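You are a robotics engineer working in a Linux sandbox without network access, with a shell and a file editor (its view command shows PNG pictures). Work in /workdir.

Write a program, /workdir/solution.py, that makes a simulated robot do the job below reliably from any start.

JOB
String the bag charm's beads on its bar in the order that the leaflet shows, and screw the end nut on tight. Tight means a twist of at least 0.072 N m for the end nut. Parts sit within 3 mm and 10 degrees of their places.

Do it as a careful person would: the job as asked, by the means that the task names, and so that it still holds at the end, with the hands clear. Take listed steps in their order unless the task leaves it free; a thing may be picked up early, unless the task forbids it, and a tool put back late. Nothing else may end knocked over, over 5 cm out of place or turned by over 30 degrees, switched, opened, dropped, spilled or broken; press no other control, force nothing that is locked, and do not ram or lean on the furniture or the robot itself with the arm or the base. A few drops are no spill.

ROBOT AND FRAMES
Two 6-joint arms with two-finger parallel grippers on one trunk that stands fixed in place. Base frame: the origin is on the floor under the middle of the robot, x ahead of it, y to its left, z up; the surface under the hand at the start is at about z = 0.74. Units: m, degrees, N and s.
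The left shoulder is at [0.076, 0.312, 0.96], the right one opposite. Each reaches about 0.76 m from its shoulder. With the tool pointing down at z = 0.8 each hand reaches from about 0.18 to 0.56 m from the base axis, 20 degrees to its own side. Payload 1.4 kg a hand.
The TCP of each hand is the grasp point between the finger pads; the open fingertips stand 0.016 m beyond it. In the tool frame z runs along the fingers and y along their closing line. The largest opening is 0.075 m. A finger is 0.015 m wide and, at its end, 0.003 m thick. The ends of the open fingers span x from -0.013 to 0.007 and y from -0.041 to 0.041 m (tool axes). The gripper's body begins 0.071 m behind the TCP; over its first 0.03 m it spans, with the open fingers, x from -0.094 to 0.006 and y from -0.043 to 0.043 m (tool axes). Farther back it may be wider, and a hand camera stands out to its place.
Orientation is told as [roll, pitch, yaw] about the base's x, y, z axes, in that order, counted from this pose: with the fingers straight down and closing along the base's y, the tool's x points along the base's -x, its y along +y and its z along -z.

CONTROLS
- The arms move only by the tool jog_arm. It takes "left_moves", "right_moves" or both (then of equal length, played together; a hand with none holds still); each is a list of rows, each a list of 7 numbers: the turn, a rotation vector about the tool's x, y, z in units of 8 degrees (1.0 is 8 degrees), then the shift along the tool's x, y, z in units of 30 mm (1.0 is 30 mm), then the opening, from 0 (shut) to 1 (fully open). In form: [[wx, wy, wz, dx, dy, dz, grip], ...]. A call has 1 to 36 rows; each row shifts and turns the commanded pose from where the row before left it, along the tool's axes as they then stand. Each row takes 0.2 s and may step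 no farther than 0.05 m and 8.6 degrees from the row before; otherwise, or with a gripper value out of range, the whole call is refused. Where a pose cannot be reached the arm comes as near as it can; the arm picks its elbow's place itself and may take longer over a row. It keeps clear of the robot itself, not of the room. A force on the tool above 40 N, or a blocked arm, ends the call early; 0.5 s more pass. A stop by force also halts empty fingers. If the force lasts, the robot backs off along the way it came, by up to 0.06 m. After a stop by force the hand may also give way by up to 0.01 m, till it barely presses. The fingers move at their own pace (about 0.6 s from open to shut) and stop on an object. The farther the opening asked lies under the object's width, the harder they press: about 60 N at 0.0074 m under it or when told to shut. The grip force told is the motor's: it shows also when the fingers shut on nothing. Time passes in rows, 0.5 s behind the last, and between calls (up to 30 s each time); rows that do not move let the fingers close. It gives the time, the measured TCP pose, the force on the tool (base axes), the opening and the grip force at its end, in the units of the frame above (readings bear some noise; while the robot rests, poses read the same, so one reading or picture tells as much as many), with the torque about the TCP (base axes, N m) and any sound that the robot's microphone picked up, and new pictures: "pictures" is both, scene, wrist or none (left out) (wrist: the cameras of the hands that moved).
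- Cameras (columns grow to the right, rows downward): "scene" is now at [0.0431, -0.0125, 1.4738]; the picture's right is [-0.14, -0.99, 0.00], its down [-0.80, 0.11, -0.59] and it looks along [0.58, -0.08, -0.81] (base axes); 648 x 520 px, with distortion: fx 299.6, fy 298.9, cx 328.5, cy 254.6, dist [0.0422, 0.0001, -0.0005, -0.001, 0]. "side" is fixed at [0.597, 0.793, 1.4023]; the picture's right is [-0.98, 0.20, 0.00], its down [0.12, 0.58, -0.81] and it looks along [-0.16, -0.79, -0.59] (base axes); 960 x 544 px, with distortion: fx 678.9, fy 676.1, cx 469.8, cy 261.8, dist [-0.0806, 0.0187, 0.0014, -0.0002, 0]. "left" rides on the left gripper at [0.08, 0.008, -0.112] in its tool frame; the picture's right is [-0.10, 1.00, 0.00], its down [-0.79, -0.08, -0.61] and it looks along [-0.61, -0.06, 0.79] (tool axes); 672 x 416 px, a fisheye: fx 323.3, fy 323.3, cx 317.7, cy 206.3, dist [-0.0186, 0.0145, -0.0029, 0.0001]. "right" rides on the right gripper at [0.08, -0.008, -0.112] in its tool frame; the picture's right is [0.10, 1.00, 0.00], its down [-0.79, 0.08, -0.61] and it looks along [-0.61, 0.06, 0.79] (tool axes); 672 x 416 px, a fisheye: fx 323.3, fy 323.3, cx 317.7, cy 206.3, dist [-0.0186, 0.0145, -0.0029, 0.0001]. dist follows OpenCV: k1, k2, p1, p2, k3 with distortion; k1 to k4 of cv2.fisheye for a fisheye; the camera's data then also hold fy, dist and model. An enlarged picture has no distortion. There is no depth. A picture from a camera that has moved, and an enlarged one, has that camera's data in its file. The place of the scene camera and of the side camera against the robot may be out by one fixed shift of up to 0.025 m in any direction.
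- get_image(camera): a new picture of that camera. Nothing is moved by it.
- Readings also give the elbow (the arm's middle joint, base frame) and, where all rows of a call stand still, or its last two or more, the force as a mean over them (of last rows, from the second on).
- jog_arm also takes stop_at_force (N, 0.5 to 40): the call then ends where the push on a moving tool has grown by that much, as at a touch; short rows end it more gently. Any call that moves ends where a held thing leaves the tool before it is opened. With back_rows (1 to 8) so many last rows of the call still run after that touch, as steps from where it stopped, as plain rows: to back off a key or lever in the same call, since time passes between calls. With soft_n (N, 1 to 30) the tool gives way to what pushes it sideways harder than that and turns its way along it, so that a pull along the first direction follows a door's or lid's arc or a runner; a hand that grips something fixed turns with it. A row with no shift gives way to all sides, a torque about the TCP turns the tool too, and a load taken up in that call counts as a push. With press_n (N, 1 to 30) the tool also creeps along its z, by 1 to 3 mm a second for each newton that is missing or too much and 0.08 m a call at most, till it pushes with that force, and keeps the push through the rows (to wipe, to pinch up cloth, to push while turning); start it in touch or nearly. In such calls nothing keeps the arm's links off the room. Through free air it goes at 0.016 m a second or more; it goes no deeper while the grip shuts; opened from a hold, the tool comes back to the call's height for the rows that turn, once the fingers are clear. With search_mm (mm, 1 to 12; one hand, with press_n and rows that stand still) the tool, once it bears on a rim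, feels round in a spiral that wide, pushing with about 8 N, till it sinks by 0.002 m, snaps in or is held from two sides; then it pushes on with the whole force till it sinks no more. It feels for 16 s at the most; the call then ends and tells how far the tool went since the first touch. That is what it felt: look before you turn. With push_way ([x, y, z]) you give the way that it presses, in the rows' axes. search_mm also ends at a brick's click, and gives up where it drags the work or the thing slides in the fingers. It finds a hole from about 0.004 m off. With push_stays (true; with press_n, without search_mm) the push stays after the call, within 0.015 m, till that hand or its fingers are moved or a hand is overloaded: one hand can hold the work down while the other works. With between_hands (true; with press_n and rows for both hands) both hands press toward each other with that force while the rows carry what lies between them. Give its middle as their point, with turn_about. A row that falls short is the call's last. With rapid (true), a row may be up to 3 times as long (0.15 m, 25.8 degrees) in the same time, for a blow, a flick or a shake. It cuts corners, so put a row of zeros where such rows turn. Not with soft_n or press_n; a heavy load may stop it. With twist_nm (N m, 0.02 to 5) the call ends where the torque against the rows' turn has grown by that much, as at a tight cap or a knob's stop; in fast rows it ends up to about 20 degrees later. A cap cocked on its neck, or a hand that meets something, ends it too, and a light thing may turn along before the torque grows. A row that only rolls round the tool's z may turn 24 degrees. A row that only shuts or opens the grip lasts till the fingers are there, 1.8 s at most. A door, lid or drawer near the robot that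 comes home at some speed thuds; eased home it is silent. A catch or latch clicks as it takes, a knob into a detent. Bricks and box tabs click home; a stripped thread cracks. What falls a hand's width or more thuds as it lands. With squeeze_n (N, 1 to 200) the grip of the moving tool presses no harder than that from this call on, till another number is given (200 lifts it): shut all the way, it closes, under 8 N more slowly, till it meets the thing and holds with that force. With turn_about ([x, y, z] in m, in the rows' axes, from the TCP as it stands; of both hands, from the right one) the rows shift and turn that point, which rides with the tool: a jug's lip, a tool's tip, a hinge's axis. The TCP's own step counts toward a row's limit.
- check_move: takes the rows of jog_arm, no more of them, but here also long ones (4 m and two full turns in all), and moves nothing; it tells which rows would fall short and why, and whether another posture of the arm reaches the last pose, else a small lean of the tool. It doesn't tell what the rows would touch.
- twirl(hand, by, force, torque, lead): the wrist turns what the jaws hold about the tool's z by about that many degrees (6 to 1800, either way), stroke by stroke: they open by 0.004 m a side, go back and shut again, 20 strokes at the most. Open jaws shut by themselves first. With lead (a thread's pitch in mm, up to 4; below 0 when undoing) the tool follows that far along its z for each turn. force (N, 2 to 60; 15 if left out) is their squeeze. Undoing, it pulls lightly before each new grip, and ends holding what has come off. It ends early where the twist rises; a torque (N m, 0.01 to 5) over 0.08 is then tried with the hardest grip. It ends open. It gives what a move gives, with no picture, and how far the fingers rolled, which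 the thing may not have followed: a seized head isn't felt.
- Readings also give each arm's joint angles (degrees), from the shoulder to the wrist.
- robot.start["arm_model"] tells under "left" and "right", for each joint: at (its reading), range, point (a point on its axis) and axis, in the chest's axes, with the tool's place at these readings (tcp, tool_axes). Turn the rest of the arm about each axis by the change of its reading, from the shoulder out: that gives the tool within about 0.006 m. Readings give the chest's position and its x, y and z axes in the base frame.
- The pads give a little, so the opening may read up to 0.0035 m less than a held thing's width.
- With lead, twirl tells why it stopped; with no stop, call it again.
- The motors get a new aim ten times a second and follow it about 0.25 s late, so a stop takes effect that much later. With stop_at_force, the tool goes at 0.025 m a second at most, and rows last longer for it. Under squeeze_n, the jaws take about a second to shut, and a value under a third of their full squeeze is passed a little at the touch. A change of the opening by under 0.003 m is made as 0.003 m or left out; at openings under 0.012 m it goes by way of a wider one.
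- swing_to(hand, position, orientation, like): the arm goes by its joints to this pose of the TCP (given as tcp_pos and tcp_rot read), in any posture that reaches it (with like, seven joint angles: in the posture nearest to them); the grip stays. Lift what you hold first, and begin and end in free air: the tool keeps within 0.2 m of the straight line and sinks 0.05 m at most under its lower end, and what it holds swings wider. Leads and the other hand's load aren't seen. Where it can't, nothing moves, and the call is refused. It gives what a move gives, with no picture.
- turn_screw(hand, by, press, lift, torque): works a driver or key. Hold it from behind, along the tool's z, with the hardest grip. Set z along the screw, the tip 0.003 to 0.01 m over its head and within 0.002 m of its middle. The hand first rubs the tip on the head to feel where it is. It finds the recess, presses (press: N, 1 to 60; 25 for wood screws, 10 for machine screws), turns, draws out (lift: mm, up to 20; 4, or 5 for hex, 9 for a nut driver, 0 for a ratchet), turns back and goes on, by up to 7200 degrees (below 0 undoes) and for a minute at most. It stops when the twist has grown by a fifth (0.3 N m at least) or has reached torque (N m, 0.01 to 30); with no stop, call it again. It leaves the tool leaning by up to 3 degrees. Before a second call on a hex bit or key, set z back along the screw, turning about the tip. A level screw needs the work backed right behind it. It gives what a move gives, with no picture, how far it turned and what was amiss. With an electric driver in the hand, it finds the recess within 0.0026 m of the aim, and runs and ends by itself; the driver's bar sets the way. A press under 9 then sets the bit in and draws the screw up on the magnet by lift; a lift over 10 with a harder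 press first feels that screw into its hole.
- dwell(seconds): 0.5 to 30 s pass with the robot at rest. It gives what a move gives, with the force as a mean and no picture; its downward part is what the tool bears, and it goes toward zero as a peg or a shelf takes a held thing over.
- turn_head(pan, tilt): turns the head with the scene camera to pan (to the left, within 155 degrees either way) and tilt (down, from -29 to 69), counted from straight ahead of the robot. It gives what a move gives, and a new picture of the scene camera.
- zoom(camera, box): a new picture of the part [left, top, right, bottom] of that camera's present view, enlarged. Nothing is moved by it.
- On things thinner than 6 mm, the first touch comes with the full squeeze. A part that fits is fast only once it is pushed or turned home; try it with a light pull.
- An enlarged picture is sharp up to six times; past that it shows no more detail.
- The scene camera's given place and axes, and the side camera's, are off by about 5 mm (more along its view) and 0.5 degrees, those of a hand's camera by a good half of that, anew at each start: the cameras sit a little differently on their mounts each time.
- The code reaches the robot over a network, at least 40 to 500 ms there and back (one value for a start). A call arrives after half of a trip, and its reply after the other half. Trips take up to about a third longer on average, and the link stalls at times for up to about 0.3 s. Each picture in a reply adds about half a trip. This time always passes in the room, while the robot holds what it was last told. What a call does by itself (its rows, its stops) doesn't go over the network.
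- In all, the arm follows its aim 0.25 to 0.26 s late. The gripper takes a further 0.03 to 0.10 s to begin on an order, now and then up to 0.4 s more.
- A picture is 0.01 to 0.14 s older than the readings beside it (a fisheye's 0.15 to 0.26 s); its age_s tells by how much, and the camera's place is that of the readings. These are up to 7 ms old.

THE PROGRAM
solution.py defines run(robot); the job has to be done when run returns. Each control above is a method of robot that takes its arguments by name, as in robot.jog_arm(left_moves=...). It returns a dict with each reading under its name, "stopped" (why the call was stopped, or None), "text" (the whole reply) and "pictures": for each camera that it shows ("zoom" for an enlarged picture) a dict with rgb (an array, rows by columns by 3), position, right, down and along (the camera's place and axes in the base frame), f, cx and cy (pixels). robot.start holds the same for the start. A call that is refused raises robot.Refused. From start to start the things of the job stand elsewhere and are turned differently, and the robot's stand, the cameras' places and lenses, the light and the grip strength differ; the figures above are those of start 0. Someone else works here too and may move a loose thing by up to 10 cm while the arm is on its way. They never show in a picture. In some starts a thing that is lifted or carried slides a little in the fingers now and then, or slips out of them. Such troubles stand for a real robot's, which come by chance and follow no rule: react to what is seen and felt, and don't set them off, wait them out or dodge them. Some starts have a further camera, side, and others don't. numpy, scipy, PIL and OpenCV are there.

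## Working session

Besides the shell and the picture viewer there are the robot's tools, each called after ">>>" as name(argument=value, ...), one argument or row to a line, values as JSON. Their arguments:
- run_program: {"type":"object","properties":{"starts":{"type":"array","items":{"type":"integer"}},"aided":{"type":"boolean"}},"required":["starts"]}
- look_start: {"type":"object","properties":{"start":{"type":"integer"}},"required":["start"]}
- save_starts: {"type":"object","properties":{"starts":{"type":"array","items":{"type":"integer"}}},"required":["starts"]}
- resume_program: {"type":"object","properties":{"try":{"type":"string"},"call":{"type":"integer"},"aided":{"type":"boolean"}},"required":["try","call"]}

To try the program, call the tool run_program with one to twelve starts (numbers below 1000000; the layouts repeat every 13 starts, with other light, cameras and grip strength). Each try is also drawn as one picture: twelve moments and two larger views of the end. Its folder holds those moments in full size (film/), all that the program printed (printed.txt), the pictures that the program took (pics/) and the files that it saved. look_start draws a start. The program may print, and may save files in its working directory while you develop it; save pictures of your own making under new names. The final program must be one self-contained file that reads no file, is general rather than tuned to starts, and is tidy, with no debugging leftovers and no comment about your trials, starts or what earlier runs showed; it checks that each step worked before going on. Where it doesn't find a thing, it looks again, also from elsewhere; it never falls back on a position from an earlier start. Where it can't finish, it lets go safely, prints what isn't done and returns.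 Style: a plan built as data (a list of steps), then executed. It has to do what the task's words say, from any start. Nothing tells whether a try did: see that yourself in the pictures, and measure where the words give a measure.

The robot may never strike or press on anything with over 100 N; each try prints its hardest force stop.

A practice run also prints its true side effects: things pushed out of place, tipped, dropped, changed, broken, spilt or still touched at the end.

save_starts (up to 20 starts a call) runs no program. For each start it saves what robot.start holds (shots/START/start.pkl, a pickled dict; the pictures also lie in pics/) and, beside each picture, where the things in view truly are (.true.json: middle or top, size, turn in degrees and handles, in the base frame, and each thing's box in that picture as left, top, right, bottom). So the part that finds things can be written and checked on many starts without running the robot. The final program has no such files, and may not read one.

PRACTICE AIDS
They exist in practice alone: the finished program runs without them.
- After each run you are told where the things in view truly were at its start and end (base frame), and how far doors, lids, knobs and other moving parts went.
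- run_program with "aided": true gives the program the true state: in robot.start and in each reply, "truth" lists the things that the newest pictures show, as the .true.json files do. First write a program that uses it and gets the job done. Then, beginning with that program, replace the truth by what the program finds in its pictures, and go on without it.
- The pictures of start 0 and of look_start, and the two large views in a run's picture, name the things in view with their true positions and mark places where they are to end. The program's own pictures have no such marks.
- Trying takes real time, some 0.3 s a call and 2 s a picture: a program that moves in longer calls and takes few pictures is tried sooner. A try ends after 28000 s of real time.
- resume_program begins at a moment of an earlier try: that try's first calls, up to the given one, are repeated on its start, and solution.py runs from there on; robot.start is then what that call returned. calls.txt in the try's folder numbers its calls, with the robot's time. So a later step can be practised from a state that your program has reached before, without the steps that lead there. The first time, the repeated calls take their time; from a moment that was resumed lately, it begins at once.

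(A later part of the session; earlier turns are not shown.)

```bash
cd /workdir && cat src/k_job.py dev/prelude.py dev/lab.py dev/sides.py dev/sideview.py rep.py ims.py bad.py nutlog.py
```

```text
# ---------------------------------------------------------------------------------------------- the job

class Job:
    HEAD_POSES = [(5, 55), (-6, 50), (15, 52), (0, 60)]

    def __init__(self, robot):
        self.robot = robot
        self.arms = [Arm(robot, 'left'), Arm(robot, 'right')]
        self.site = Site(self.arms)
        self.whole, self.head_turns = None, 0
        self.order, self.stations, self.screwing = [], {}, None
        self.failed_grasps, self.false_sightings, self.offered = [], [], None

    def turn_head(self):
        pan, tilt = self.HEAD_POSES[self.head_turns % len(self.HEAD_POSES)]
        self.head_turns += 1
        self.whole = self.robot.turn_head(pan=pan, tilt=tilt)['pictures']['scene']

    def zoom(self, centre, width):
        """An enlarged picture from the scene camera, about width across at centre."""
        whole = View(self.whole)
        size = np.array(whole.rgb.shape[1::-1]) - 1
        half = np.minimum(size / size[0] * whole.K[0, 0] * width / 2 / norm(centre - whole.camera.p), size / 2)
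        middle = np.clip(whole.pixel(centre - self.site.offset), half, size - half)
        reply = self.robot.zoom(camera='scene', box=[int(v) for v in (*middle - half, *middle + half)])
        keep(reply)  #DEV
        view = View(reply['pictures']['zoom'])
        view.camera = view.camera.shifted(self.site.offset)
        return view

    def nearer_arm(self, point):
        return min(self.arms, key=lambda arm: norm(arm.chain.base - point))

    def peer_at(self, point, height, back, tilt=45):
        """Puts the nearer hand where its camera has a point in view, with the fingers above and short of it."""
        arm = self.nearer_arm(point)
        arm.opening = WIDEST
        self.site.park(self.site.other(arm))
        yaw = azimuth(point - arm.chain.base) + arm.sign * 10 * (self.head_turns % 3 - 1)
        self.site.travel(arm, Pose(*over_foot(point + height * UP, yaw, tilt, ahead=-back)))
        return arm

    def clear_hands(self):
        """Puts down what a hand holds, and takes both hands out of the way."""
        for arm in self.arms:
            if arm.kind:
                arm.shift(0.02 * UP)
            if arm.kind and arm.width > 5 * MM:
                self.site.park(self.site.other(arm))
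                self.site.sightings.insert(0, set_down(self.site, arm, self.stations[arm.kind is END_NUT]))
            elif arm.opening == 0 or arm.pose.p[2] < 0.9:
                let_go(arm)
        for arm in self.arms:
            self.site.park(arm)

    def look_round(self):
        """Finds the leaflet, the boards and the block, and reads the order of the beads."""
        self.clear_hands()
        self.turn_head()
        furniture = Furniture.seen_in(self.zoom(np.array([0.6, 0.05, 0.79]), 0.85 + 0.15 * min(self.head_turns, 3)))
        if furniture is None:
            raise Trouble('the block with the bar and the leaflet were not found')
        self.site.furniture = furniture
        self.clear_hands()
        self.order = read_leaflet(self.zoom(furniture.leaflet.p, 0.58), furniture.leaflet)

    def calibrate(self):
        for arm in self.arms:
            arm.calibrate()

    def register(self):
        """Shifts what the scene camera saw to where a hand sees the bar, and plans how to work there."""
        site, tip = self.site, self.site.furniture.tip
        view = self.peer_at(tip, 0.035, 0.04).look(tip, 0.065)
        shift = (find_tip(view, site.bar, Pose(tip, np.eye(3)), 0.045).p - tip) * [1, 1, 0]
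        site.offset = site.offset + shift
        for pose in site.furniture.leaflet, site.furniture.block, *site.furniture.boards:
            pose.p = pose.p + shift
        self.stations = {turning: {(arm, tilt): station(site, arm, tilt, turning)
                                   for arm in self.arms for tilt in THREADING_LEANS} for turning in (False, True)}

    def note(self, sightings):
        """Keeps the likeliest sighting for each place, with less trust in those that proved false before."""
        for one in sightings:
            one.score *= 0.4 ** sum(one.kind is false.kind and norm(one.pose.p - false.pose.p) < 0.015
                                    for false in self.false_sightings)
        self.site.sightings = apart(self.site.sightings + sightings, 0.012)
        log('survey', ' '.join(f'{s.kind.name[:3]}{s.score:.0f}' for s in self.site.sightings[:16]))  #DEV

    def scan_table(self, rows, reach):
        """Looks for the loose parts with the scene camera, in rows so far ahead of the bar."""
        furniture, found = self.site.furniture, []
        kinds = [kind for kind in BEADS + [END_NUT] if kind not in self.site.strung]
        for x, y in zip(*grid(rows, np.arange(-reach, reach + 0.01, 0.19))):
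            centre = np.array([furniture.block.p[0] + x, furniture.block.p[1] + y, BOARD_TOP])
            found += sight_parts(self.zoom(centre, 0.3), centre, furniture, kinds)
        self.note(found)

    def survey(self):
        self.clear_hands()
        self.site.sightings = []
        self.scan_table([0.03, -0.16], 0.38)

    def search(self, kind):
        """Looks for a part with the hands' cameras from close by, spot by spot, till one shows it plainly."""
        furniture = self.site.furniture
        for x, y in zip(*grid([-0.02, 0.1, -0.15], [0.08, 0.21, 0.34, -0.08, -0.21, -0.34])):
            spot = np.array([furniture.block.p[0] + x, furniture.block.p[1] + y, BOARD_TOP])
            try:
                view = self.peer_at(spot, 0.1, 0.08, 20).look(spot, 0.11)
            except Trouble:
                continue
            self.note(sight_parts(view, spot, furniture, [kind]))
            if self.trust(kind) > 14:
                return

    def trust(self, kind):
        return getattr(self.site.best(kind), 'score', 0.0)

    def locate(self, kind):
        """The best sighting of a part; while that is doubtful, it looks farther afield and then from close by."""
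        doubts = sum(false.kind is kind for false in self.false_sightings)
        if self.trust(kind) < (12 if doubts else 8):
            self.clear_hands()
            self.scan_table([0.18, 0.0, -0.15, -0.3], 0.475)
        if self.trust(kind) < (12 if doubts > 1 else 5):
            self.search(kind)
        if self.site.best(kind) is None:
            raise Lost(f'the {kind.name} was not found')
        return self.site.best(kind)

    def take(self, kind):
        """Picks a part up; gives the arm and its station, or no station if the part has to be set down again."""
        site, stations, sighting = self.site, self.stations[kind is END_NUT], self.locate(kind)
        grasp = part = None
        self.false_sightings.append(sighting)
        for turn in range(4):
            chosen, to_bar = choose_grasp(site, sighting, stations, self.failed_grasps, grasp)
            settled, grasp = grasp and (chosen.like(grasp) or turn == 3 and chosen.arm is grasp.arm), chosen
            log(' grasp', grasp.arm.side, grasp.yaw, grasp.tilt, grasp.rise / MM, grasp.ahead / MM, grasp.cost, to_bar)  #DEV
            grasp.arm.opening = grasp.opening
            if settled:
                break
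            self.failed_grasps.append(grasp)
            site.park(site.other(grasp.arm))
            site.travel(grasp.arm, grasp.pose(kind.shape, sighting.pose).shifted(0.055 * UP))
            part = recognise(grasp.arm, kind, sighting.pose.p, 0.03)
            log(' seen', (part.p - sighting.pose.p) / MM, tilt_of(kind.shape, part.axis), truly(kind))  #DEV
            sighting.pose = Pose(sighting.pose.p, part.R)
            self.failed_grasps.pop()
        self.false_sightings.pop()
        self.failed_grasps.append(grasp)
        pick(grasp, kind, part)
        self.failed_grasps.clear()
        site.forget(sighting)
        return grasp.arm, stations[grasp.arm, grasp.tilt] if to_bar else None

    def fetch(self, kind):
        """Gets a part into a hand that can hold it upright over the bar, setting it down between grasps as needed."""
        for _ in range(5):
            arm, place = self.take(kind)
            if place:
                self.offered = kind
                return arm, place
            self.site.sightings.insert(0, set_down(self.site, arm, self.stations[kind is END_NUT]))
        raise Trouble(f'the {kind.name} would not stand upright')

    def on_bar(self, kind):
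        """Whether a part sits on top of the strung beads, by the scene camera or else by a hand's camera."""
        shape, furniture = kind.shape, self.site.furniture
        place = furniture.tip - (self.site.free - shape.top) * UP
        self.clear_hands()
        view = self.zoom(place, 0.3)
        fit = find(view, shape, place, shape.attitudes([0]), 5 * MM, per_mm=3.6, depth=2 * MM, tilt=3)
        misfit = kind.misfit(view.colours_about(fit.pose.p, 0.7 * shape.radius) / furniture.table_colour(view, place))
        show('stack', view, shape, fit, (fit.pose.p - place) / MM, misfit)  #DEV
        if fit.score > 9 and misfit < 0.7 and norm(view.level_with(fit.pose.p, place) - place) < 4 * MM:
            return True
        try:
            seen = recognise(self.peer_at(place, 0.04, 0.06), kind, place, 0.02)
        except Lost:
            return False
        log(' peered', (seen.p - place) / MM, tilt_of(shape, seen.axis))  #DEV
        return tilt_of(shape, seen.axis) < 20 and norm(seen.p - place) < 0.022

    def string(self, kind):
        if not (self.offered is kind and self.on_bar(kind)):
            string_bead(self.site, *self.fetch(kind))
            if not self.on_bar(kind):
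                raise Lost(f'the {kind.name} is not on the bar')
        tell(kind)  #DEV
        self.site.strung.append(kind)

    def start_nut(self):
        if not (self.screwing and self.screwing.holder.kind is None and self.on_bar(END_NUT)):
            self.screwing = Screwing(self.site, *self.fetch(END_NUT))
            self.screwing.start()

    def tighten_nut(self):
        try:
            self.screwing.tighten()
        except Lost:
            self.survey()
            self.start_nut()
            self.screwing.tighten()


@dataclass
class Step:
    title: str
    action: callable
    regroup: callable
    attempts: int = 4


def execute(plan):
    """Carries out the steps in order, regrouping and trying again after trouble; gives those that are left undone."""
    for number, step in enumerate(plan):
        log('=====', step.title.replace('string the ', '').replace('start the end ', '').replace('screw the end nut ', ''))  #DEV
        for attempt in range(step.attempts):
            try:
                if attempt:
                    step.regroup()
                step.action()
                break
            except Trouble as trouble:
                print(f'Trying to {step.title}: {trouble}.')
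                log('!!', trouble)  #DEV
        else:
            return plan[number:]
    return []


def run(robot):
    job = Job(robot)
    undone = execute([Step('find the bar and read the leaflet', job.look_round, job.clear_hands),
                      Step("check the hands' cameras", job.calibrate, job.clear_hands),
                      Step('measure where the bar stands', job.register, job.look_round),
                      Step('find the parts', job.survey, job.clear_hands)])
    plan = [*[Step(f'string the {kind.name}', partial(job.string, kind), job.survey, 10) for kind in job.order],
            Step('start the end nut', job.start_nut, job.survey, 10),
            Step('screw the end nut tight', job.tighten_nut, job.clear_hands)]
    undone = undone + plan if undone else execute(plan)
    undone += execute([Step('take the hands clear', job.clear_hands, lambda: None)])
    print('Not done: ' + '; '.join(step.title for step in undone) + '.' if undone else 'The charm is finished.')
import pickle as _pk
np.set_printoptions(precision=1, suppress=True, linewidth=200)
_T = {}; _IM = []; _LOG = open('log.txt', 'w')
def _f(a): return f'{a:.2f}'.rstrip('0').rstrip('.') if isinstance(a, (float, np.floating)) else str(a)
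_JOB = ['']
def log(*a):
    if a[0] == '=====': _JOB[0] = a[1]
    print(*map(_f, a), file=_LOG, flush=True)
_Z = [0]; _META = []
def keep(reply):
    _Z[0] += 'zoom' in reply.get('pictures', {})
    for t in reply.get('truth') or []: _T[t['name']] = t
def heard(reply):
    for l in reply['text'].split('\n'):
        if 'sound' in l or 'thud' in l or 'crack' in l or 'click' in l: log('  HEARD', l[:80], [k for k in reply if 'sound' in k or 'hear' in k])
def truly(kind):
    t = _T.get(kind.name)
    return t and f"T{(np.array(t['centre']) * 1e3).round().astype(int).tolist()}|{t['tilt']:.0f}"
def tell(kind):
    if _T: keep(_ROBOT.get_image(camera='scene')); log('  now', truly(kind))
def show(tag, view, shape, fit, *more):
    log(f'   {len(_IM)} {tag} {fit.score:.0f}/{fit.outline:.2f}', *more)
    size = 200; half = 0.015 if tag == 'bar' else 0.02
    if not hasattr(view, 'n'): view.n = _Z[0] - 1
    _META.append(dict(tag=tag, n=view.n, cam=(view.camera.p, view.camera.R), p=fit.pose.p, R=fit.pose.R, score=fit.score, job=_JOB[0]))
    P = Patch(view, fit.pose.p - (0.006 * UP if tag == 'bar' else 0), half, size / 2 / (half / MM))
    I = (255 * (np.clip(P.rgb, 0, 255) / 255.) ** 0.7).astype(np.uint8)[..., ::-1].copy()
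    pts, n, l, w, o = shape.trace(P.camera.inverse() @ fit.pose)
    for u, oo in zip(P.pixel(pts), o): cv2.circle(I, (int(round(u[0])), int(round(u[1]))), 0, (0, 255, 0) if oo else (0, 0, 255), -1)
    cv2.putText(I, f'{len(_IM)} {tag} {fit.score:.0f}/{fit.outline:.2f}', (2, 12), cv2.FONT_HERSHEY_SIMPLEX, 0.42, (255, 255, 0), 1)
    _IM.append(cv2.imencode('.jpg', I, [cv2.IMWRITE_JPEG_QUALITY, 92])[1].tobytes())
_run = run
def run(robot):
    global _ROBOT
    _ROBOT = robot; keep(robot.start)
    try: _run(robot)
    except Exception:
        import traceback; print(traceback.format_exc()[-900:]); log(traceback.format_exc()[-1500:])
    finally: _pk.dump(_IM, open('ims.pkl', 'wb')); _pk.dump(_META, open('meta.pkl', 'wb'))
import sys,glob; sys.path.insert(0,'/workdir')
def log(*a): pass
heard=keep=show=tell=truly=log
for _f in sorted(glob.glob('/workdir/src/*.py')): exec(compile(open(_f).read(),_f,'exec'))
exec(open('/workdir/dev/data.py').read())
from mont import mont
import time
np.set_printoptions(precision=2,suppress=True,linewidth=170)
def overlay(view,shape,pose,half=0.018,size=280,text='',gamma=0.7,centre=None,extra=()):
    P=Patch(view,pose.p if centre is None else centre,half,size/2/(half/MM))
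    I=(255*(np.clip(P.rgb,0,255)/255.)**gamma).astype(np.uint8)[...,::-1].copy()
    for sh,po in [(shape,pose),*extra]:
        if sh is None: continue
        pts,n,l,w,o=sh.trace(P.camera.inverse()@po)
        for u,oo in zip(P.pixel(pts),o): cv2.circle(I,(int(round(u[0])),int(round(u[1]))),0 if not oo else 1,(0,255,0) if oo else (0,0,255),-1)
    for i,t in enumerate(text.split('\n')): cv2.putText(I,t,(2,12+13*i),cv2.FONT_HERSHEY_SIMPLEX,0.42,(255,255,0),1)
    return I
exec(open('/workdir/dev/lab.py').read())
import re
def mounts(s):
    S=pickle.load(open(f'/workdir/shots/{s}/start.pkl','rb')); out={}
    for side in 'left','right':
        pose=Pose(np.array(S[side+'_tcp_pos']),euler('xyz',*S[side+'_tcp_rot'])@DOWN)
        out[side]=pose.inverse()@View(S['pictures'][side]).camera
    return out
KIND={k.name[:3]:k for k in BEADS}; KIND['nut']=END_NUT
def sides(d):
    s=int(d.split('start')[-1]); M=pickle.load(open(d+'/meta.pkl','rb')); Z=load(d); mt=mounts(s)
    L=open(d+'/log.txt').read().split('\n'); line={}; arm={}; cur=None
    for l in L:
        w=l.split()
        if w[:1]==['grasp']: cur=w[1]
        if re.match(r'   \d+ ',l): line[int(w[0])]=l; arm[int(w[0])]=cur
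    for i,m in enumerate(M):
        if m['tag']!='side': continue
        h=M[i-1]; nums=[float(x) for x in re.findall(r'-?\d+\.?\d*',line[i-1].split('[',1)[1])]
        R=h['cam'][1]@mt[arm[i]].R.T; tool=Pose(h['p']-R@np.array(nums[:3])*MM,R)
        moved=np.array([float(x) for x in re.findall(r'-?\d+\.?\d*',line[i].split('[',1)[1])][:3])*MM
        yield dict(s=s,i=i,kind=KIND[m['job'][:3]],tool=tool,part=Pose(h['p'],h['R']),width=nums[-1]*MM,pic=Z[m['n']],cam=Pose(*m['cam']),
                   fit=Pose(m['p'],m['R']),guess=m['p']-moved,score=m['score'],first=M[i-2]['tag']=='bar' and M[i-3]['tag']=='bar' and M[i-4]['tag']=='hold',own=(Z[h['n']],Pose(*h['cam'])),arm=arm[i])
D=[x for d in sorted(glob.glob('/workdir/runs/022_*')) for x in sides(d)]
exec(open('/workdir/dev/lab.py').read())
def rundir(s): return sorted(glob.glob(f'/workdir/runs/*_start{s}'))[-1]
def whole(s,i,scale=0.6):
    d=rundir(s); M=pickle.load(open(d+'/meta.pkl','rb')); Z=load(d); m=M[i]
    v=View(img(Z[m['n']]),Pose(*m['cam'])); I=(255*(v.rgb/255.)**0.75).astype(np.uint8)[...,::-1].copy()
    u=v.pixel(m['p']).astype(int); cv2.drawMarker(I,tuple(map(int,u)),(0,255,0),cv2.MARKER_CROSS,16,1)
    cv2.putText(I,f"{s}@{i} {m['tag']} {m['job'][:5]} {m['score']:.0f}",(4,24),cv2.FONT_HERSHEY_SIMPLEX,0.8,(255,255,0),2)
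    return cv2.resize(I,(380,380),interpolation=cv2.INTER_AREA)
if __name__=='__main__':
    out=[]
    for a in sys.argv[1:]:
        s,sel=a.split('@'); out+=[whole(s,int(i)) for i in sel.split(',')]
    mont(out,'/tmp/m1.png',4,1)
import sys,glob,re
for s in sys.argv[1:]:
    d=sorted(glob.glob(f'runs/*_start{s}'))[-1]; txt=open(d+'/log.txt').read(); out=[]
    for sec in txt.split('===== ')[5:]:
        n=sec[:2]; g=len(re.findall('gauge',sec)); p=len(re.findall('  put ',sec)); m=len(re.findall('  miss ',sec))
        if n in('ti','ta'): continue
        out.append(f"{n}:m{m}g{g}"+'P'*p+'!'*sec.count('!!')+'v'*sec.count('peered')+'H'*sec.count('HEARD'))
    S=re.findall(r' stroke (\S+) (\S+) (\S+) (\S+)',txt)
    print(s,' '.join(out),'|',len(S),S and S[-1][0],' '.join(b+'*'*(c=='True') for a,b,c,e in S[-4:]),'stops',sum(c=='True' for a,b,c,e in S),re.findall(r'tight route \S+',txt)[:3] or '')
import sys,glob,pickle,cv2,numpy as np
from mont import mont
def rundir(s): return sorted(glob.glob(f'/workdir/runs/*_start{s}'))[-1]
if __name__=='__main__':
    out=[]
    for arg in sys.argv[1:]:
        s,sel=arg.split('@'); IM=pickle.load(open(rundir(s)+'/ims.pkl','rb'))
        for part in sel.split(','):
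            idx=range(len(IM))[slice(*[int(x) if x else None for x in part.split(':')])] if ':' in part else [int(part)]
            out+=[cv2.imdecode(np.frombuffer(IM[i],np.uint8),1) for i in idx]
    mont(out,'/tmp/m1.png',8,1)
import sys,glob,re,os
pat=sys.argv[1]; tags=sys.argv[2].split(','); n=int(sys.argv[3]); args=[]
for s in sys.argv[4:]:
    L=open(sorted(glob.glob(f'runs/*_start{s}'))[-1]+'/log.txt').read().split('\n')
    for i,l in enumerate(L):
        if l.startswith('!!') and re.search(pat,l):
            idx=[x.split()[0] for x in L[:i] if re.match(r'   \d+ ',x) and x.split()[1] in tags][-n:]
            args.append(f"{s}@{','.join(idx)}"); print(s,idx,l[3:60])
os.system('python ims.py '+' '.join(args))
import sys,glob,re
for s in sys.argv[1:]:
    d=sorted(glob.glob(f'runs/*_start{s}'))[-1]; L=open(d+'/log.txt').read().split('===== nut')[-1].split('\n')
    print('--',d); row=[]; now=''
    for l in L:
        if 'stroke' in l:
            w=l.split(); row.append(w[2]+('*'+w[4] if w[3]=='True' else ''))
        elif re.search('!!|rehearsed|strays|grasp|put |HEARD|survey|stop:',l):
            if row: print('  T:',' '.join(row)); row=[]
            print(l[:110])
    if row: print('  T:',' '.join(row))
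```

```bash
cd /workdir && cat dev/data.py && sed -n '/===== /,$p' runs/023_start4/log.txt | grep -n -B3 -A14 -E '^   (59|181) jaws' | cut -c1-140 && python dev/sideview.py 4@59,60,181,182 9@65,66,67 10@0
```

```text
import glob,json,pickle,cv2,numpy as np
def load(d,kind='zoom'):
    out=[]
    for f in sorted(glob.glob(f'{d}/pics/*_{kind}.png'),key=lambda f:int(f.split('/')[-1].split('_')[0])):
        j=json.load(open(f[:-4]+'.json')); j['file']=f; out.append(j)
    return out
def img(j):
    j=dict(j); j['rgb']=cv2.imread(j['file'])[...,::-1].copy(); return j
RUNS=sorted(glob.glob('/workdir/runs/017_*'))+['/workdir/runs/016_start25']
def dataset(runs=RUNS):
    for d in runs:
        L=pickle.load(open(d+'/log.pkl','rb')); Z=load(d)
        for m,z in zip(L['meta'],Z): m['pic']=z
        L['dir']=d; L['start']=int(d.split('start')[-1]); yield L
def truth(L,name):
    for k,t in L['T'].items():
        if name in k: return t
116-   56 hold 39/0.67 [4.4 0.4 9.7] [0.  0.1 1. ] 17.5
117-   57 hold 29/0.52 [ 4.3  1.  10.2] [0. 0. 1.] 17.5
118-   58 bar 21/0.73 [-9.1  6.7  6.8]
119:   59 jaws 38/0.61 [-0.1  5.  25.9] [ 3.9  3.1 -0.5]
120-   60 bar 4/0.42 [ 7.2 -6.1 13.5]
121-!! the hand's camera does not show the bar's tip
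122-  put [0.4 0.2 0.7] -12 35
123-  touch [-0.1 -0.5 -0.4  0.7  0.7 -2.7  2.5  2.7]
124-  now T[451, 223, 748]|0
125-survey whi39 bla37 pin36 gre32 yel30 pur27 end26 red18 tea17 bla15 whi11 whi11 whi11 whi11 whi11 bla10
126-   61 stack -11/0.24 [-2.  -0.5 -1.6] 4.11
127-   62 rec 12/0.42 False
128-   63 rec 6/0.27 False
129-   64 rec 5/0.36 False
130- grasp left -12 40 0 0 0.03 True
131-   65 rec 38/0.63 True
132- seen [-9.7  4.7  5.3] 3.7 T[451, 223, 748]|0
133- grasp left -12 40 0 0 -1.47 True
--
288-   178 hold 54/0.76 [4.  0.5 9.9] [-0.  0.  1.] 15.9
289-   179 hold 60/0.79 [4.3 0.8 9.4] [0.  0.1 1. ] 15.9
290-   180 bar 23/0.73 [-8.2  3.4  4.9]
291:   181 jaws 37/0.61 [-2.   8.  32.7] [-0.5 -1.2  6. ]
292-   182 bar 10/0.49 [ 7.9 -9.6 -0.7]
293-   183 hold 55/0.77 [4.4 0.6 9.4] [0.  0.1 1. ] 15.9
294-   184 jaws 38/0.61 [-0.   0.1  0.1] [ 0.4 -0.6  0.2]
295-   185 side 2/0.33 1.58 3.14
296-   186 bar 25/0.69 [-1.   2.4  1. ]
297-   187 bar 10/0.49 [-0.1  0.  -0.1]
298-  gauge [-2.6 12.2 16.4] [-3.6  1.6] T[552, 152, 907]|3
299-   188 hold 57/0.78 [4.3 0.9 9.7] [0.  0.1 1. ] 15.9
300-   189 jaws 20/0.53 [ 0.7 -1.1 -1.7] [ 0.4 -0.8  0.2]
301-   190 side 2/0.30 -0.67 2.85
302-   191 bar 25/0.68 [-0.9  1.8 -0.2]
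303-   192 bar -13/0.09 [ 1.7 -2.2 -0.5]
304-  gauge [ 0.9 -2.4  4.1] [-3.8  1.7] T[555, 138, 897]|3
305-   193 hold 57/0.79 [3.9 0.6 9.5] [0.  0.1 1. ] 15.9
```

View /tmp/m1.png

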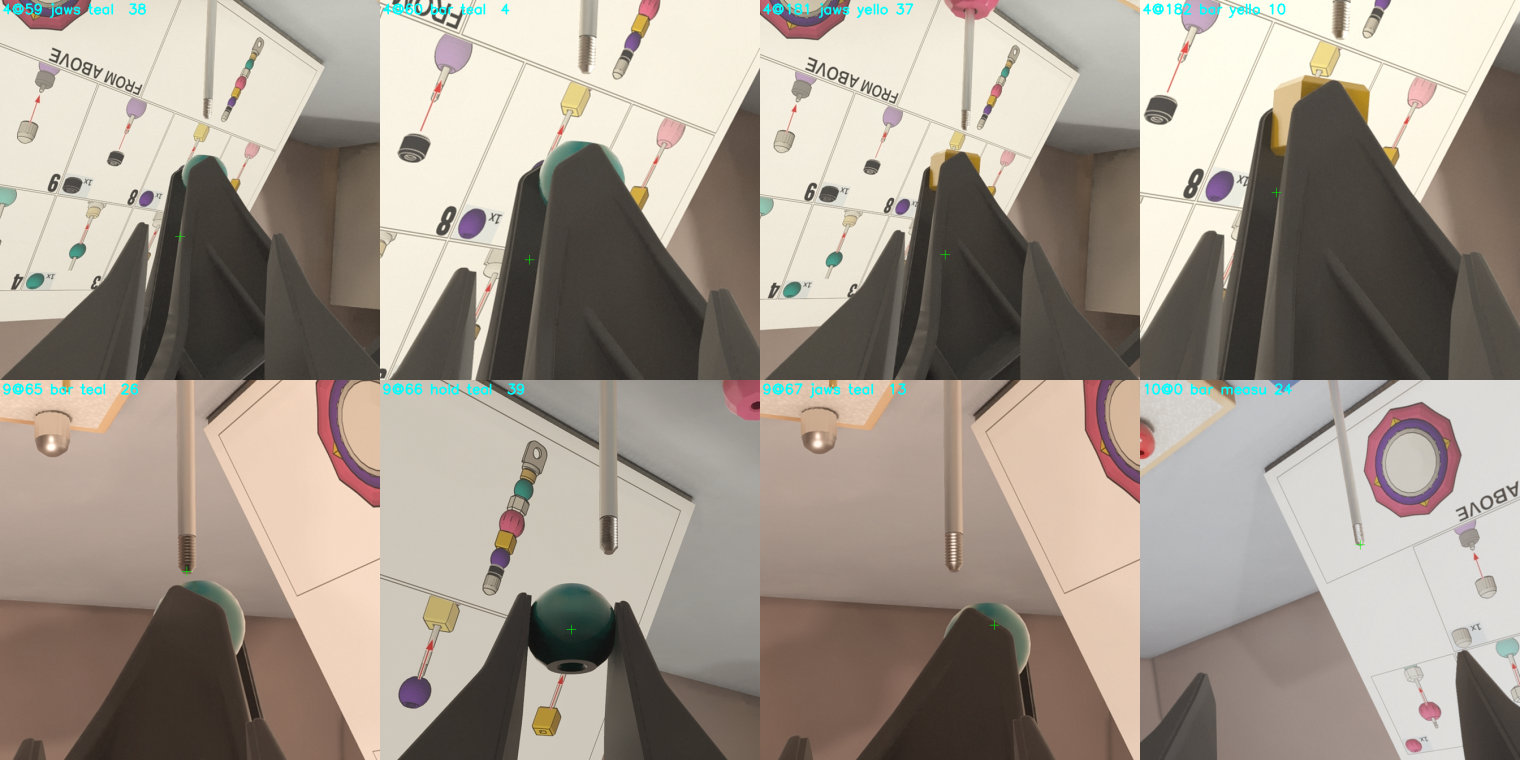

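```bash
cd /workdir && grep -n -B14 -A24 -E '^   306 ' runs/023_start4/log.txt | cut -c1-110; python dev/sideview.py 4@304,305,306,307,311,312,316,317
```

```text
442-   300 side 28/0.68 0.43 0.68
443-  gauge [ 0.2  0.8 -9. ] [1.2 2. ] T[551, 157, 887]|2
444-   301 stack 22/0.37 [ 1.3  0.  -2.4] 0
445-  now T[551, 155, 847]|0
446-===== purple round bead
447- grasp left 30 35 0 0 0.21 True
448-   302 rec 36/0.62 True
449- seen [-9.9 13.5 12.3] 4 T[583, 415, 760]|0
450- grasp left 30 35 0 0 -1.29 True
451-   303 fol 38/0.63 [-1.9  1.4  1.9]
452-   304 fol 38/0.62 [-0.3 -0.6  0.2]
453-   305 fol 36/0.63 [-1.8 -0.4  0.8]
454-  miss [-0.9  0.6 -3. ]
455-  left [-1.3  0.1  0.8]
456:   306 hold 35/0.60 [ 1.6 -0.2  6.3] [-0.   0.1  1. ] 17.5
457-   307 hold 32/0.58 [0.1 0.6 7.7] [0.1 0.1 1. ] 17.5
458-   308 bar 15/0.54 [-9.2  5.2  6.4]
459-   309 jaws 43/0.71 [-6.4  4.5 -6.2] [3.4 5.  5.2]
460-   310 bar 26/0.70 [ 2.7 -1.3  2.2]
461-   311 hold 29/0.55 [0.6 0.4 7.7] [0.  0.1 1. ] 17.5
462-   312 jaws 40/0.68 [0.6 0.2 0.6] [ 1.7 -2.6 -0.2]
463-   313 side 2/0.36 0.61 2.58
464-   314 bar 16/0.54 [ 0.7 -1.2 -1.2]
465-   315 bar 25/0.69 [0. 0. 0.]
466-  gauge [ 1.  -1.9 19.9] [1.2 6.5] T[550, 156, 918]|5
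467-   316 hold 29/0.55 [0.4 0.4 7.4] [-0.   0.1  1. ] 17.5
468-   317 jaws 41/0.69 [ 2.4 -1.3 -0.7] [ 0.4 -2.6  0.8]
469-   318 side 3/0.39 0.87 3.59
470-   319 bar 19/0.57 [-2.5  3.8  3. ]
471-   320 bar 24/0.69 [-0.   0.1  0. ]
472-  gauge [ 1.6 -0.1  5.9] [-1.2  1. ] T[549, 159, 902]|3
473-   321 hold 30/0.57 [0.4 0.4 7.5] [-0.   0.1  1. ] 17.5
474-   322 jaws 41/0.69 [ 0.4  0.5 -0.2] [-0.2 -2.4  1.3]
475-   323 side 2/0.35 0.81 2.85
476-   324 bar 20/0.61 [-1.   1.3  0.5]
477-   325 bar 23/0.65 [ 0.  -0.  -0.1]
478-  gauge [-0.3 -0.9  4. ] [-1.1  0.6] T[547, 158, 901]|2
479-   326 hold 29/0.54 [0.3 0.6 7.2] [-0.   0.1  1. ] 17.5
480-   327 jaws 41/0.69 [-0.2  0.7  0.1] [-0.  -2.6  1.2]
```

View /tmp/m1.png

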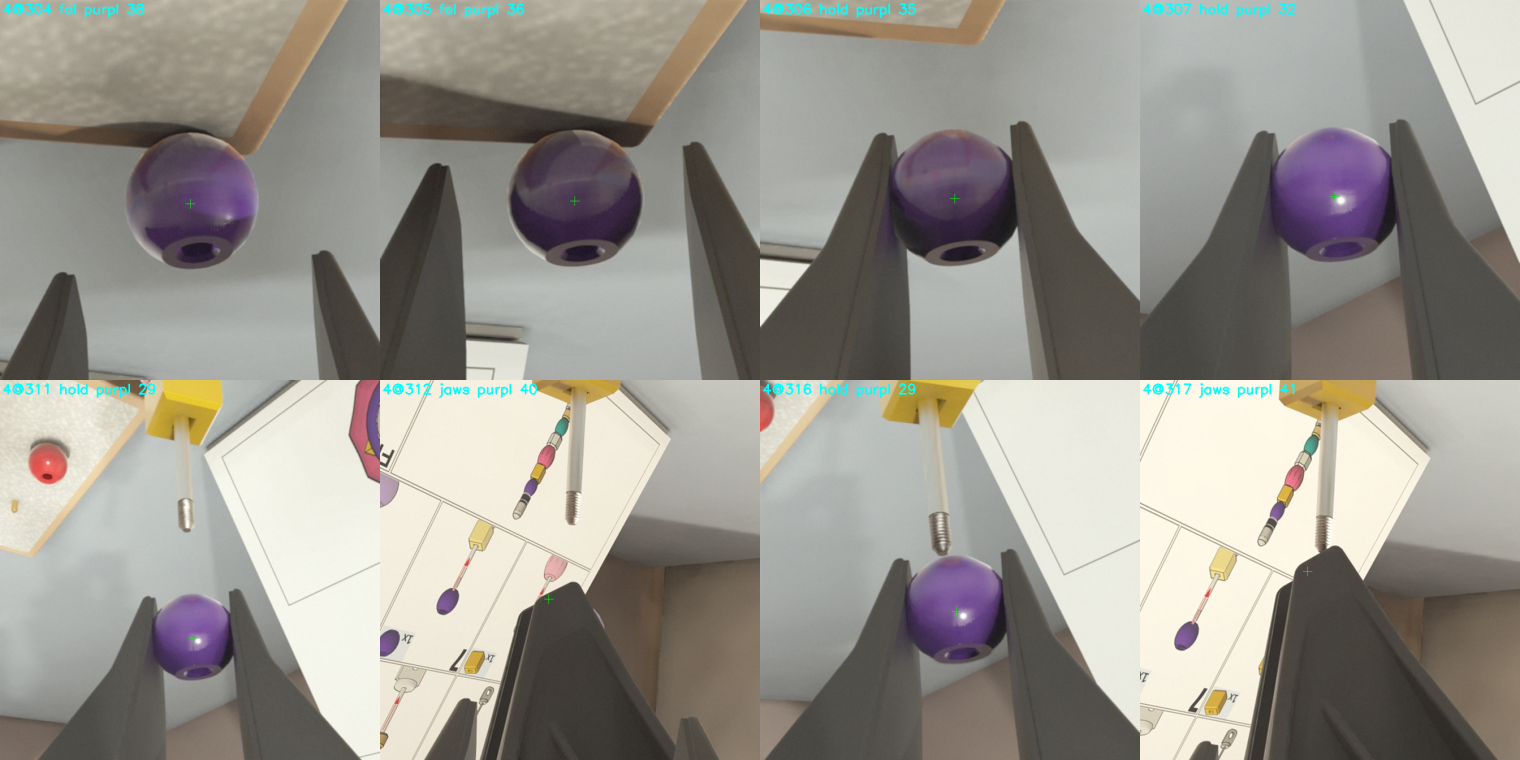

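```bash
cd /workdir && sed -n '/===== nut/,$p' runs/023_start6/log.txt | grep -E 'stroke|!!|strays| nut |crown|stop' | cut -c1-120 | head -90
```

```text
  strays [ 0.9 -0.3  1.5] T[552, 5, 931]|1
   342 crown 37/0.45 [-2.3  2.7  5.2]
   343 nut 34/0.62 [-2.1  2.6  6.3] T[550, 5, 894]|0
 stroke 0.22 0.04 False 80.03 [ 0.   0.   0.  -2.2  1.9  2.3]
   344 crown 55/0.66 [-0.5  4.8  8.5]
   345 nut 39/0.73 [-0.3  5.   9.5] T[550, 5, 894]|0
   346 crown 53/0.64 [-1.   1.3  1.1]
   347 nut 38/0.72 [-0.8  1.4  2. ] T[550, 5, 894]|0
   348 crown 36/0.44 [-1.5  0.7  2.9]
   349 nut 35/0.67 [-1.2  0.9  3.8] T[550, 5, 894]|0
 stroke 0.42 0.01 False 80.03 [-0.6  4.3  7.9 -2.9  2.4  4.6]
   350 crown 54/0.64 [-0.7 -0.5  0.8]
   351 nut 39/0.74 [-0.5 -0.3  1.6] T[550, 5, 894]|0
   352 crown 39/0.48 [0.1 0.4 0.4]
   353 nut 36/0.70 [0.3 0.4 1.2] T[550, 5, 894]|0
 stroke 0.62 0.04 False 80.03 [-0.8  4.2  8.5 -2.7  2.7  5.4]
   354 crown 46/0.60 [1.6 1.6 0.2]
   355 nut 39/0.74 [1.5 1.6 1.1] T[550, 5, 894]|0
   356 crown 35/0.46 [ 1.   1.4 -1. ]
   357 nut 30/0.59 [ 0.9  1.7 -0.3] T[550, 5, 894]|0
 stroke 0.82 0.02 False 80.03 [-0.1  4.8  9.  -2.2  3.7  5.2]
   358 crown 46/0.56 [-0.8 -1.5 -0.4]
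   359 nut 38/0.72 [-0.6 -1.4  0.2] T[550, 5, 894]|0
   360 crown 41/0.52 [ 1.1  0.3 -2.1]
   361 nut 38/0.71 [ 1.7  0.2 -1.4] T[550, 5, 894]|0
 stroke 1.02 0.04 False 80.03 [-0.4  4.3  9.  -1.1  3.8  4.3]
   362 crown 51/0.62 [-0.5  0.  -0.7]
   363 nut 38/0.73 [-0.3  0.2 -0.3] T[550, 5, 894]|0
   364 crown 36/0.51 [ 1.3 -0.1 -2.3]
   365 nut 36/0.67 [ 2.2  0.2 -1.2] T[550, 5, 894]|0
 stroke 1.22 0.04 False 80.03 [-0.5  4.4  8.9  0.2  3.9  3.6]
   366 crown 51/0.61 [-0.6 -0.5 -0.7]
   367 nut 37/0.71 [-0.4 -0.3 -0.4] T[550, 5, 894]|0
   368 crown 37/0.46 [-2.  -0.4 -2.2]
   369 nut 40/0.75 [-1.5 -0.2 -1.8] T[550, 5, 893]|0
 stroke 1.42 0.07 False 80.03 [-0.7  4.2  8.7 -0.7  3.8  2.5]
   370 crown 52/0.63 [-1.1  0.3 -0.6]
   371 nut 39/0.74 [-1.   0.4 -0.5] T[550, 5, 893]|0
   372 crown 37/0.46 [-1.  -0.7 -0.6]
   373 nut 37/0.69 [-0.7 -0.7 -0.4] T[550, 5, 893]|0
 stroke 1.62 0.04 False 79.96 [-1.1  4.4  8.5 -1.1  3.4  2.3]
   374 crown 47/0.58 [-0.4 -0.7 -0.7]
   375 nut 39/0.73 [-0.2 -0.6 -0.7] T[550, 5, 893]|0
   376 crown 39/0.49 [-0.8  0.6 -1.2]
   377 nut 37/0.71 [-0.5  0.7 -1.4] T[550, 5, 893]|0
 stroke 1.82 0.01 False 79.96 [-1.2  4.1  8.2 -1.4  3.8  1.5]
   378 crown 53/0.65 [-0.5  1.1  0.9]
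   379 nut 40/0.75 [-0.5  1.2  0.6] T[550, 5, 893]|0
   380 crown 37/0.45 [-1.5 -0.   1.3]
   381 nut 36/0.67 [-1.4  0.   0.8] T[550, 5, 893]|0
 stroke 2.02 0.01 False 79.96 [-1.4  4.6  8.5 -2.3  3.8  1.9]
   382 crown 51/0.63 [ 0.2 -0.2  0.1]
   383 nut 36/0.71 [ 0.3 -0.1 -0.3] T[550, 5, 893]|0
   384 crown 38/0.47 [-0.7  0.7 -0.1]
   385 nut 35/0.67 [-0.6  0.9 -0.8] T[550, 5, 893]|0
 stroke 2.22 0.06 False 79.96 [-1.2  4.6  8.3 -2.6  4.4  1.5]
   386 crown 54/0.66 [ 0.9 -0.1  1.5]
   387 nut 38/0.72 [ 0.9 -0.   0.9] T[550, 5, 893]|0
   388 crown 34/0.46 [ 1.9  0.1 -1.3]
   389 nut 36/0.69 [ 1.7  0.2 -2. ] T[550, 5, 893]|0
 stroke 2.42 0.06 False 79.96 [-0.9  4.6  8.7 -1.6  4.5  0.3]
   390 crown 52/0.65 [-0.5 -0.3  1.3]
   391 nut 39/0.73 [-0.4 -0.4  0.4] T[550, 5, 893]|0
   392 crown 30/0.51 [ 7.  -2.1 -0.4]
   393 nut 27/0.56 [ 8.2 -2.5 -0.7] T[550, 5, 893]|0
 stroke 2.62 0.08 False 79.96 [-1.   4.4  8.9  3.3  3.  -0.1]
   394 crown 48/0.62 [-0.8 -0.9 -0.2]
   395 nut 37/0.71 [-0.7 -1.  -1.1] T[550, 5, 893]|0
   396 crown 32/0.54 [ 2.3 -0.7 -1.1]
   397 nut 30/0.60 [ 3.2 -1.4 -0.3] T[550, 5, 892]|0
 stroke 2.82 0.01 False 79.96 [-1.3  4.1  8.4  5.3  2.2 -0.3]
   398 crown 49/0.63 [-0.4 -0.1  1.3]
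   399 nut 37/0.73 [-0.3 -0.1  0.2] T[550, 5, 892]|0
   400 crown 29/0.52 [ 6.   0.6 -2.6]
   401 nut 33/0.64 [ 7.1  0.6 -1.9] T[550, 5, 892]|0
 stroke 3.02 0.01 False 79.96 [-1.4  4.   8.5  9.5  2.5 -1.4]
   402 crown 47/0.63 [-0.4 -0.6  1.1]
   403 nut 35/0.68 [-0.4 -0.7 -0.2] T[550, 5, 892]|0
   404 crown 38/0.55 [-0.4 -1.1 -1.9]
   405 nut 26/0.61 [ 0.7 -0.7 -2. ] T[550, 5, 892]|0
 stroke 3.22 0.03 False 79.96 [-1.6  3.7  8.4 10.   2.  -2.6]
   406 crown 47/0.62 [0.1 0.6 1. ]
   407 nut 37/0.72 [ 0.1  0.6 -0.2] T[550, 5, 892]|0
   408 crown 37/0.58 [ 0.3  0.4 -3.4]
   409 nut 31/0.64 [ 1.6  0.3 -3.6] T[550, 5, 892]|0
 stroke 3.42 0.03 False 79.96 [-1.6  4.   8.3 10.9  2.2 -4.8]
   410 crown 49/0.63 [-0.7 -0.3  1.3]
   411 nut 37/0.70 [-1.2 -0.1 -0.3] T[550, 5, 892]|0
   412 crown 34/0.54 [-0.4 -1.6 -1.1]
   413 nut 30/0.64 [ 0.7 -2.3 -1.6] T[550, 5, 892]|0
```

```bash
cd /workdir && sed -n '/===== nut/,$p' runs/023_start6/log.txt | grep -E 'stroke|!!|strays| nut |crown|stop' | cut -c1-120 | sed -n '91,175p' | awk 'NR%5==3||NR%5==4||NR%5==0||/!!/' ; python dev/sideview.py 6@388,392,400,412,424,436,448,460
```

```text
   415 nut 36/0.69 [-0.   0.1  0.7] T[550, 5, 892]|0
   416 crown 32/0.54 [ 2.2 -2.6 -0.9]
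   417 nut 30/0.63 [ 3.  -2.3 -1.3] T[550, 5, 892]|0
   419 nut 35/0.67 [-1.1  0.3 -1. ] T[550, 5, 892]|0
   420 crown 33/0.54 [ 2.1 -0.8 -2.8]
   421 nut 31/0.63 [ 2.8 -1.3 -3.4] T[550, 6, 892]|0
   423 nut 36/0.69 [-0.4  0.4  0.1] T[550, 6, 892]|0
   424 crown 29/0.51 [ 3.4 -1.7 -1.8]
   425 nut 25/0.54 [ 4.3 -1.7 -2.9] T[550, 5, 891]|0
   427 nut 37/0.70 [-0.5 -0.4 -0.4] T[550, 5, 891]|0
   428 crown 27/0.50 [ 0.4 -1.3 -1.5]
   429 nut 25/0.60 [ 0.6 -1.  -2.6] T[550, 5, 891]|0
   431 nut 37/0.71 [-1.7 -0.  -0.7] T[550, 5, 891]|0
   432 crown 31/0.52 [ 0.8 -1.  -1.5]
   433 nut 28/0.59 [ 1.3 -0.9 -2.6] T[550, 5, 891]|0
   435 nut 35/0.69 [-0.7 -0.4 -0.5] T[550, 5, 891]|0
   436 crown 29/0.52 [ 0.7 -1.  -1.1]
   437 nut 30/0.62 [ 1.1 -1.6 -2.4] T[550, 6, 891]|0
   439 nut 36/0.72 [-0.9  0.5  0.2] T[550, 6, 891]|0
   440 crown 33/0.52 [-4.5 -3.2  0.9]
   441 nut 31/0.64 [-3.6 -2.7 -0.7] T[550, 6, 891]|0
   443 nut 36/0.71 [1.7 2.5 0.6] T[550, 6, 891]|0
   444 crown 46/0.62 [ 0.  -0.9  3.1]
   445 nut 38/0.75 [-0.6 -0.8  0.5] T[550, 6, 891]|0
 stroke 5.22 0.1 False 79.96 [ -3.1   5.6   8.3  17.9  -6.2 -15.9]
   448 crown 44/0.57 [ 0.5 -2.   2.3]
   449 nut 37/0.72 [-0.1 -2.1 -0.5] T[550, 5, 891]|0
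 stroke 5.42 0.04 False 79.96 [ -3.2   4.8   8.1  19.6  -6.9 -17.7]
   452 crown 45/0.59 [ 0.8 -0.3  2.9]
   453 nut 36/0.69 [ 0.1 -0.3  0. ] T[550, 5, 891]|0
 stroke 5.62 0.07 False 79.96 [ -3.1   4.6   8.1  18.   -6.7 -19.7]
   456 crown 46/0.60 [-0.1  0.5  3.6]
   457 nut 34/0.70 [0.2 0.1 0.6] T[550, 6, 891]|0
 stroke 5.82 0.05 False 79.96 [ -3.    4.7   8.3  18.1  -7.9 -21.4]
   460 crown 45/0.62 [-0.2  1.3  2.6]
   461 nut 34/0.66 [-0.9  1.3 -0.4] T[550, 6, 890]|0
 stroke 6.02 0.07 False 79.96 [ -3.4   5.2   8.2  18.4  -9.  -22.6]
   464 crown 44/0.60 [1.6 0.6 3.5]
   465 nut 35/0.67 [0.8 0.7 0.6] T[550, 6, 890]|0
!! the hand's camera does not show the beads under the end nut
   467 crown 42/0.57 [0.7 0.  1.7]
   468 nut 35/0.67 [ 0.6  0.  -1.1] T[550, 5, 890]|0
  stop: stopped in row 3 (right hand): the torque grew by the amount asked; the commanded pose is now the measured one
 stroke 6.24 -0.1 True 16.64 [ -2.8   5.5   8.   18.4  -9.  -22.6]
   471 crown 45/0.62 [ 0.3 -1.2  2.1]
   472 nut 32/0.62 [-0.3 -1.2 -0.8] T[550, 5, 890]|0
 stroke 6.33 0.21 False 37.99 [ -3.    5.    7.7  18.4  -9.  -22.6]
```

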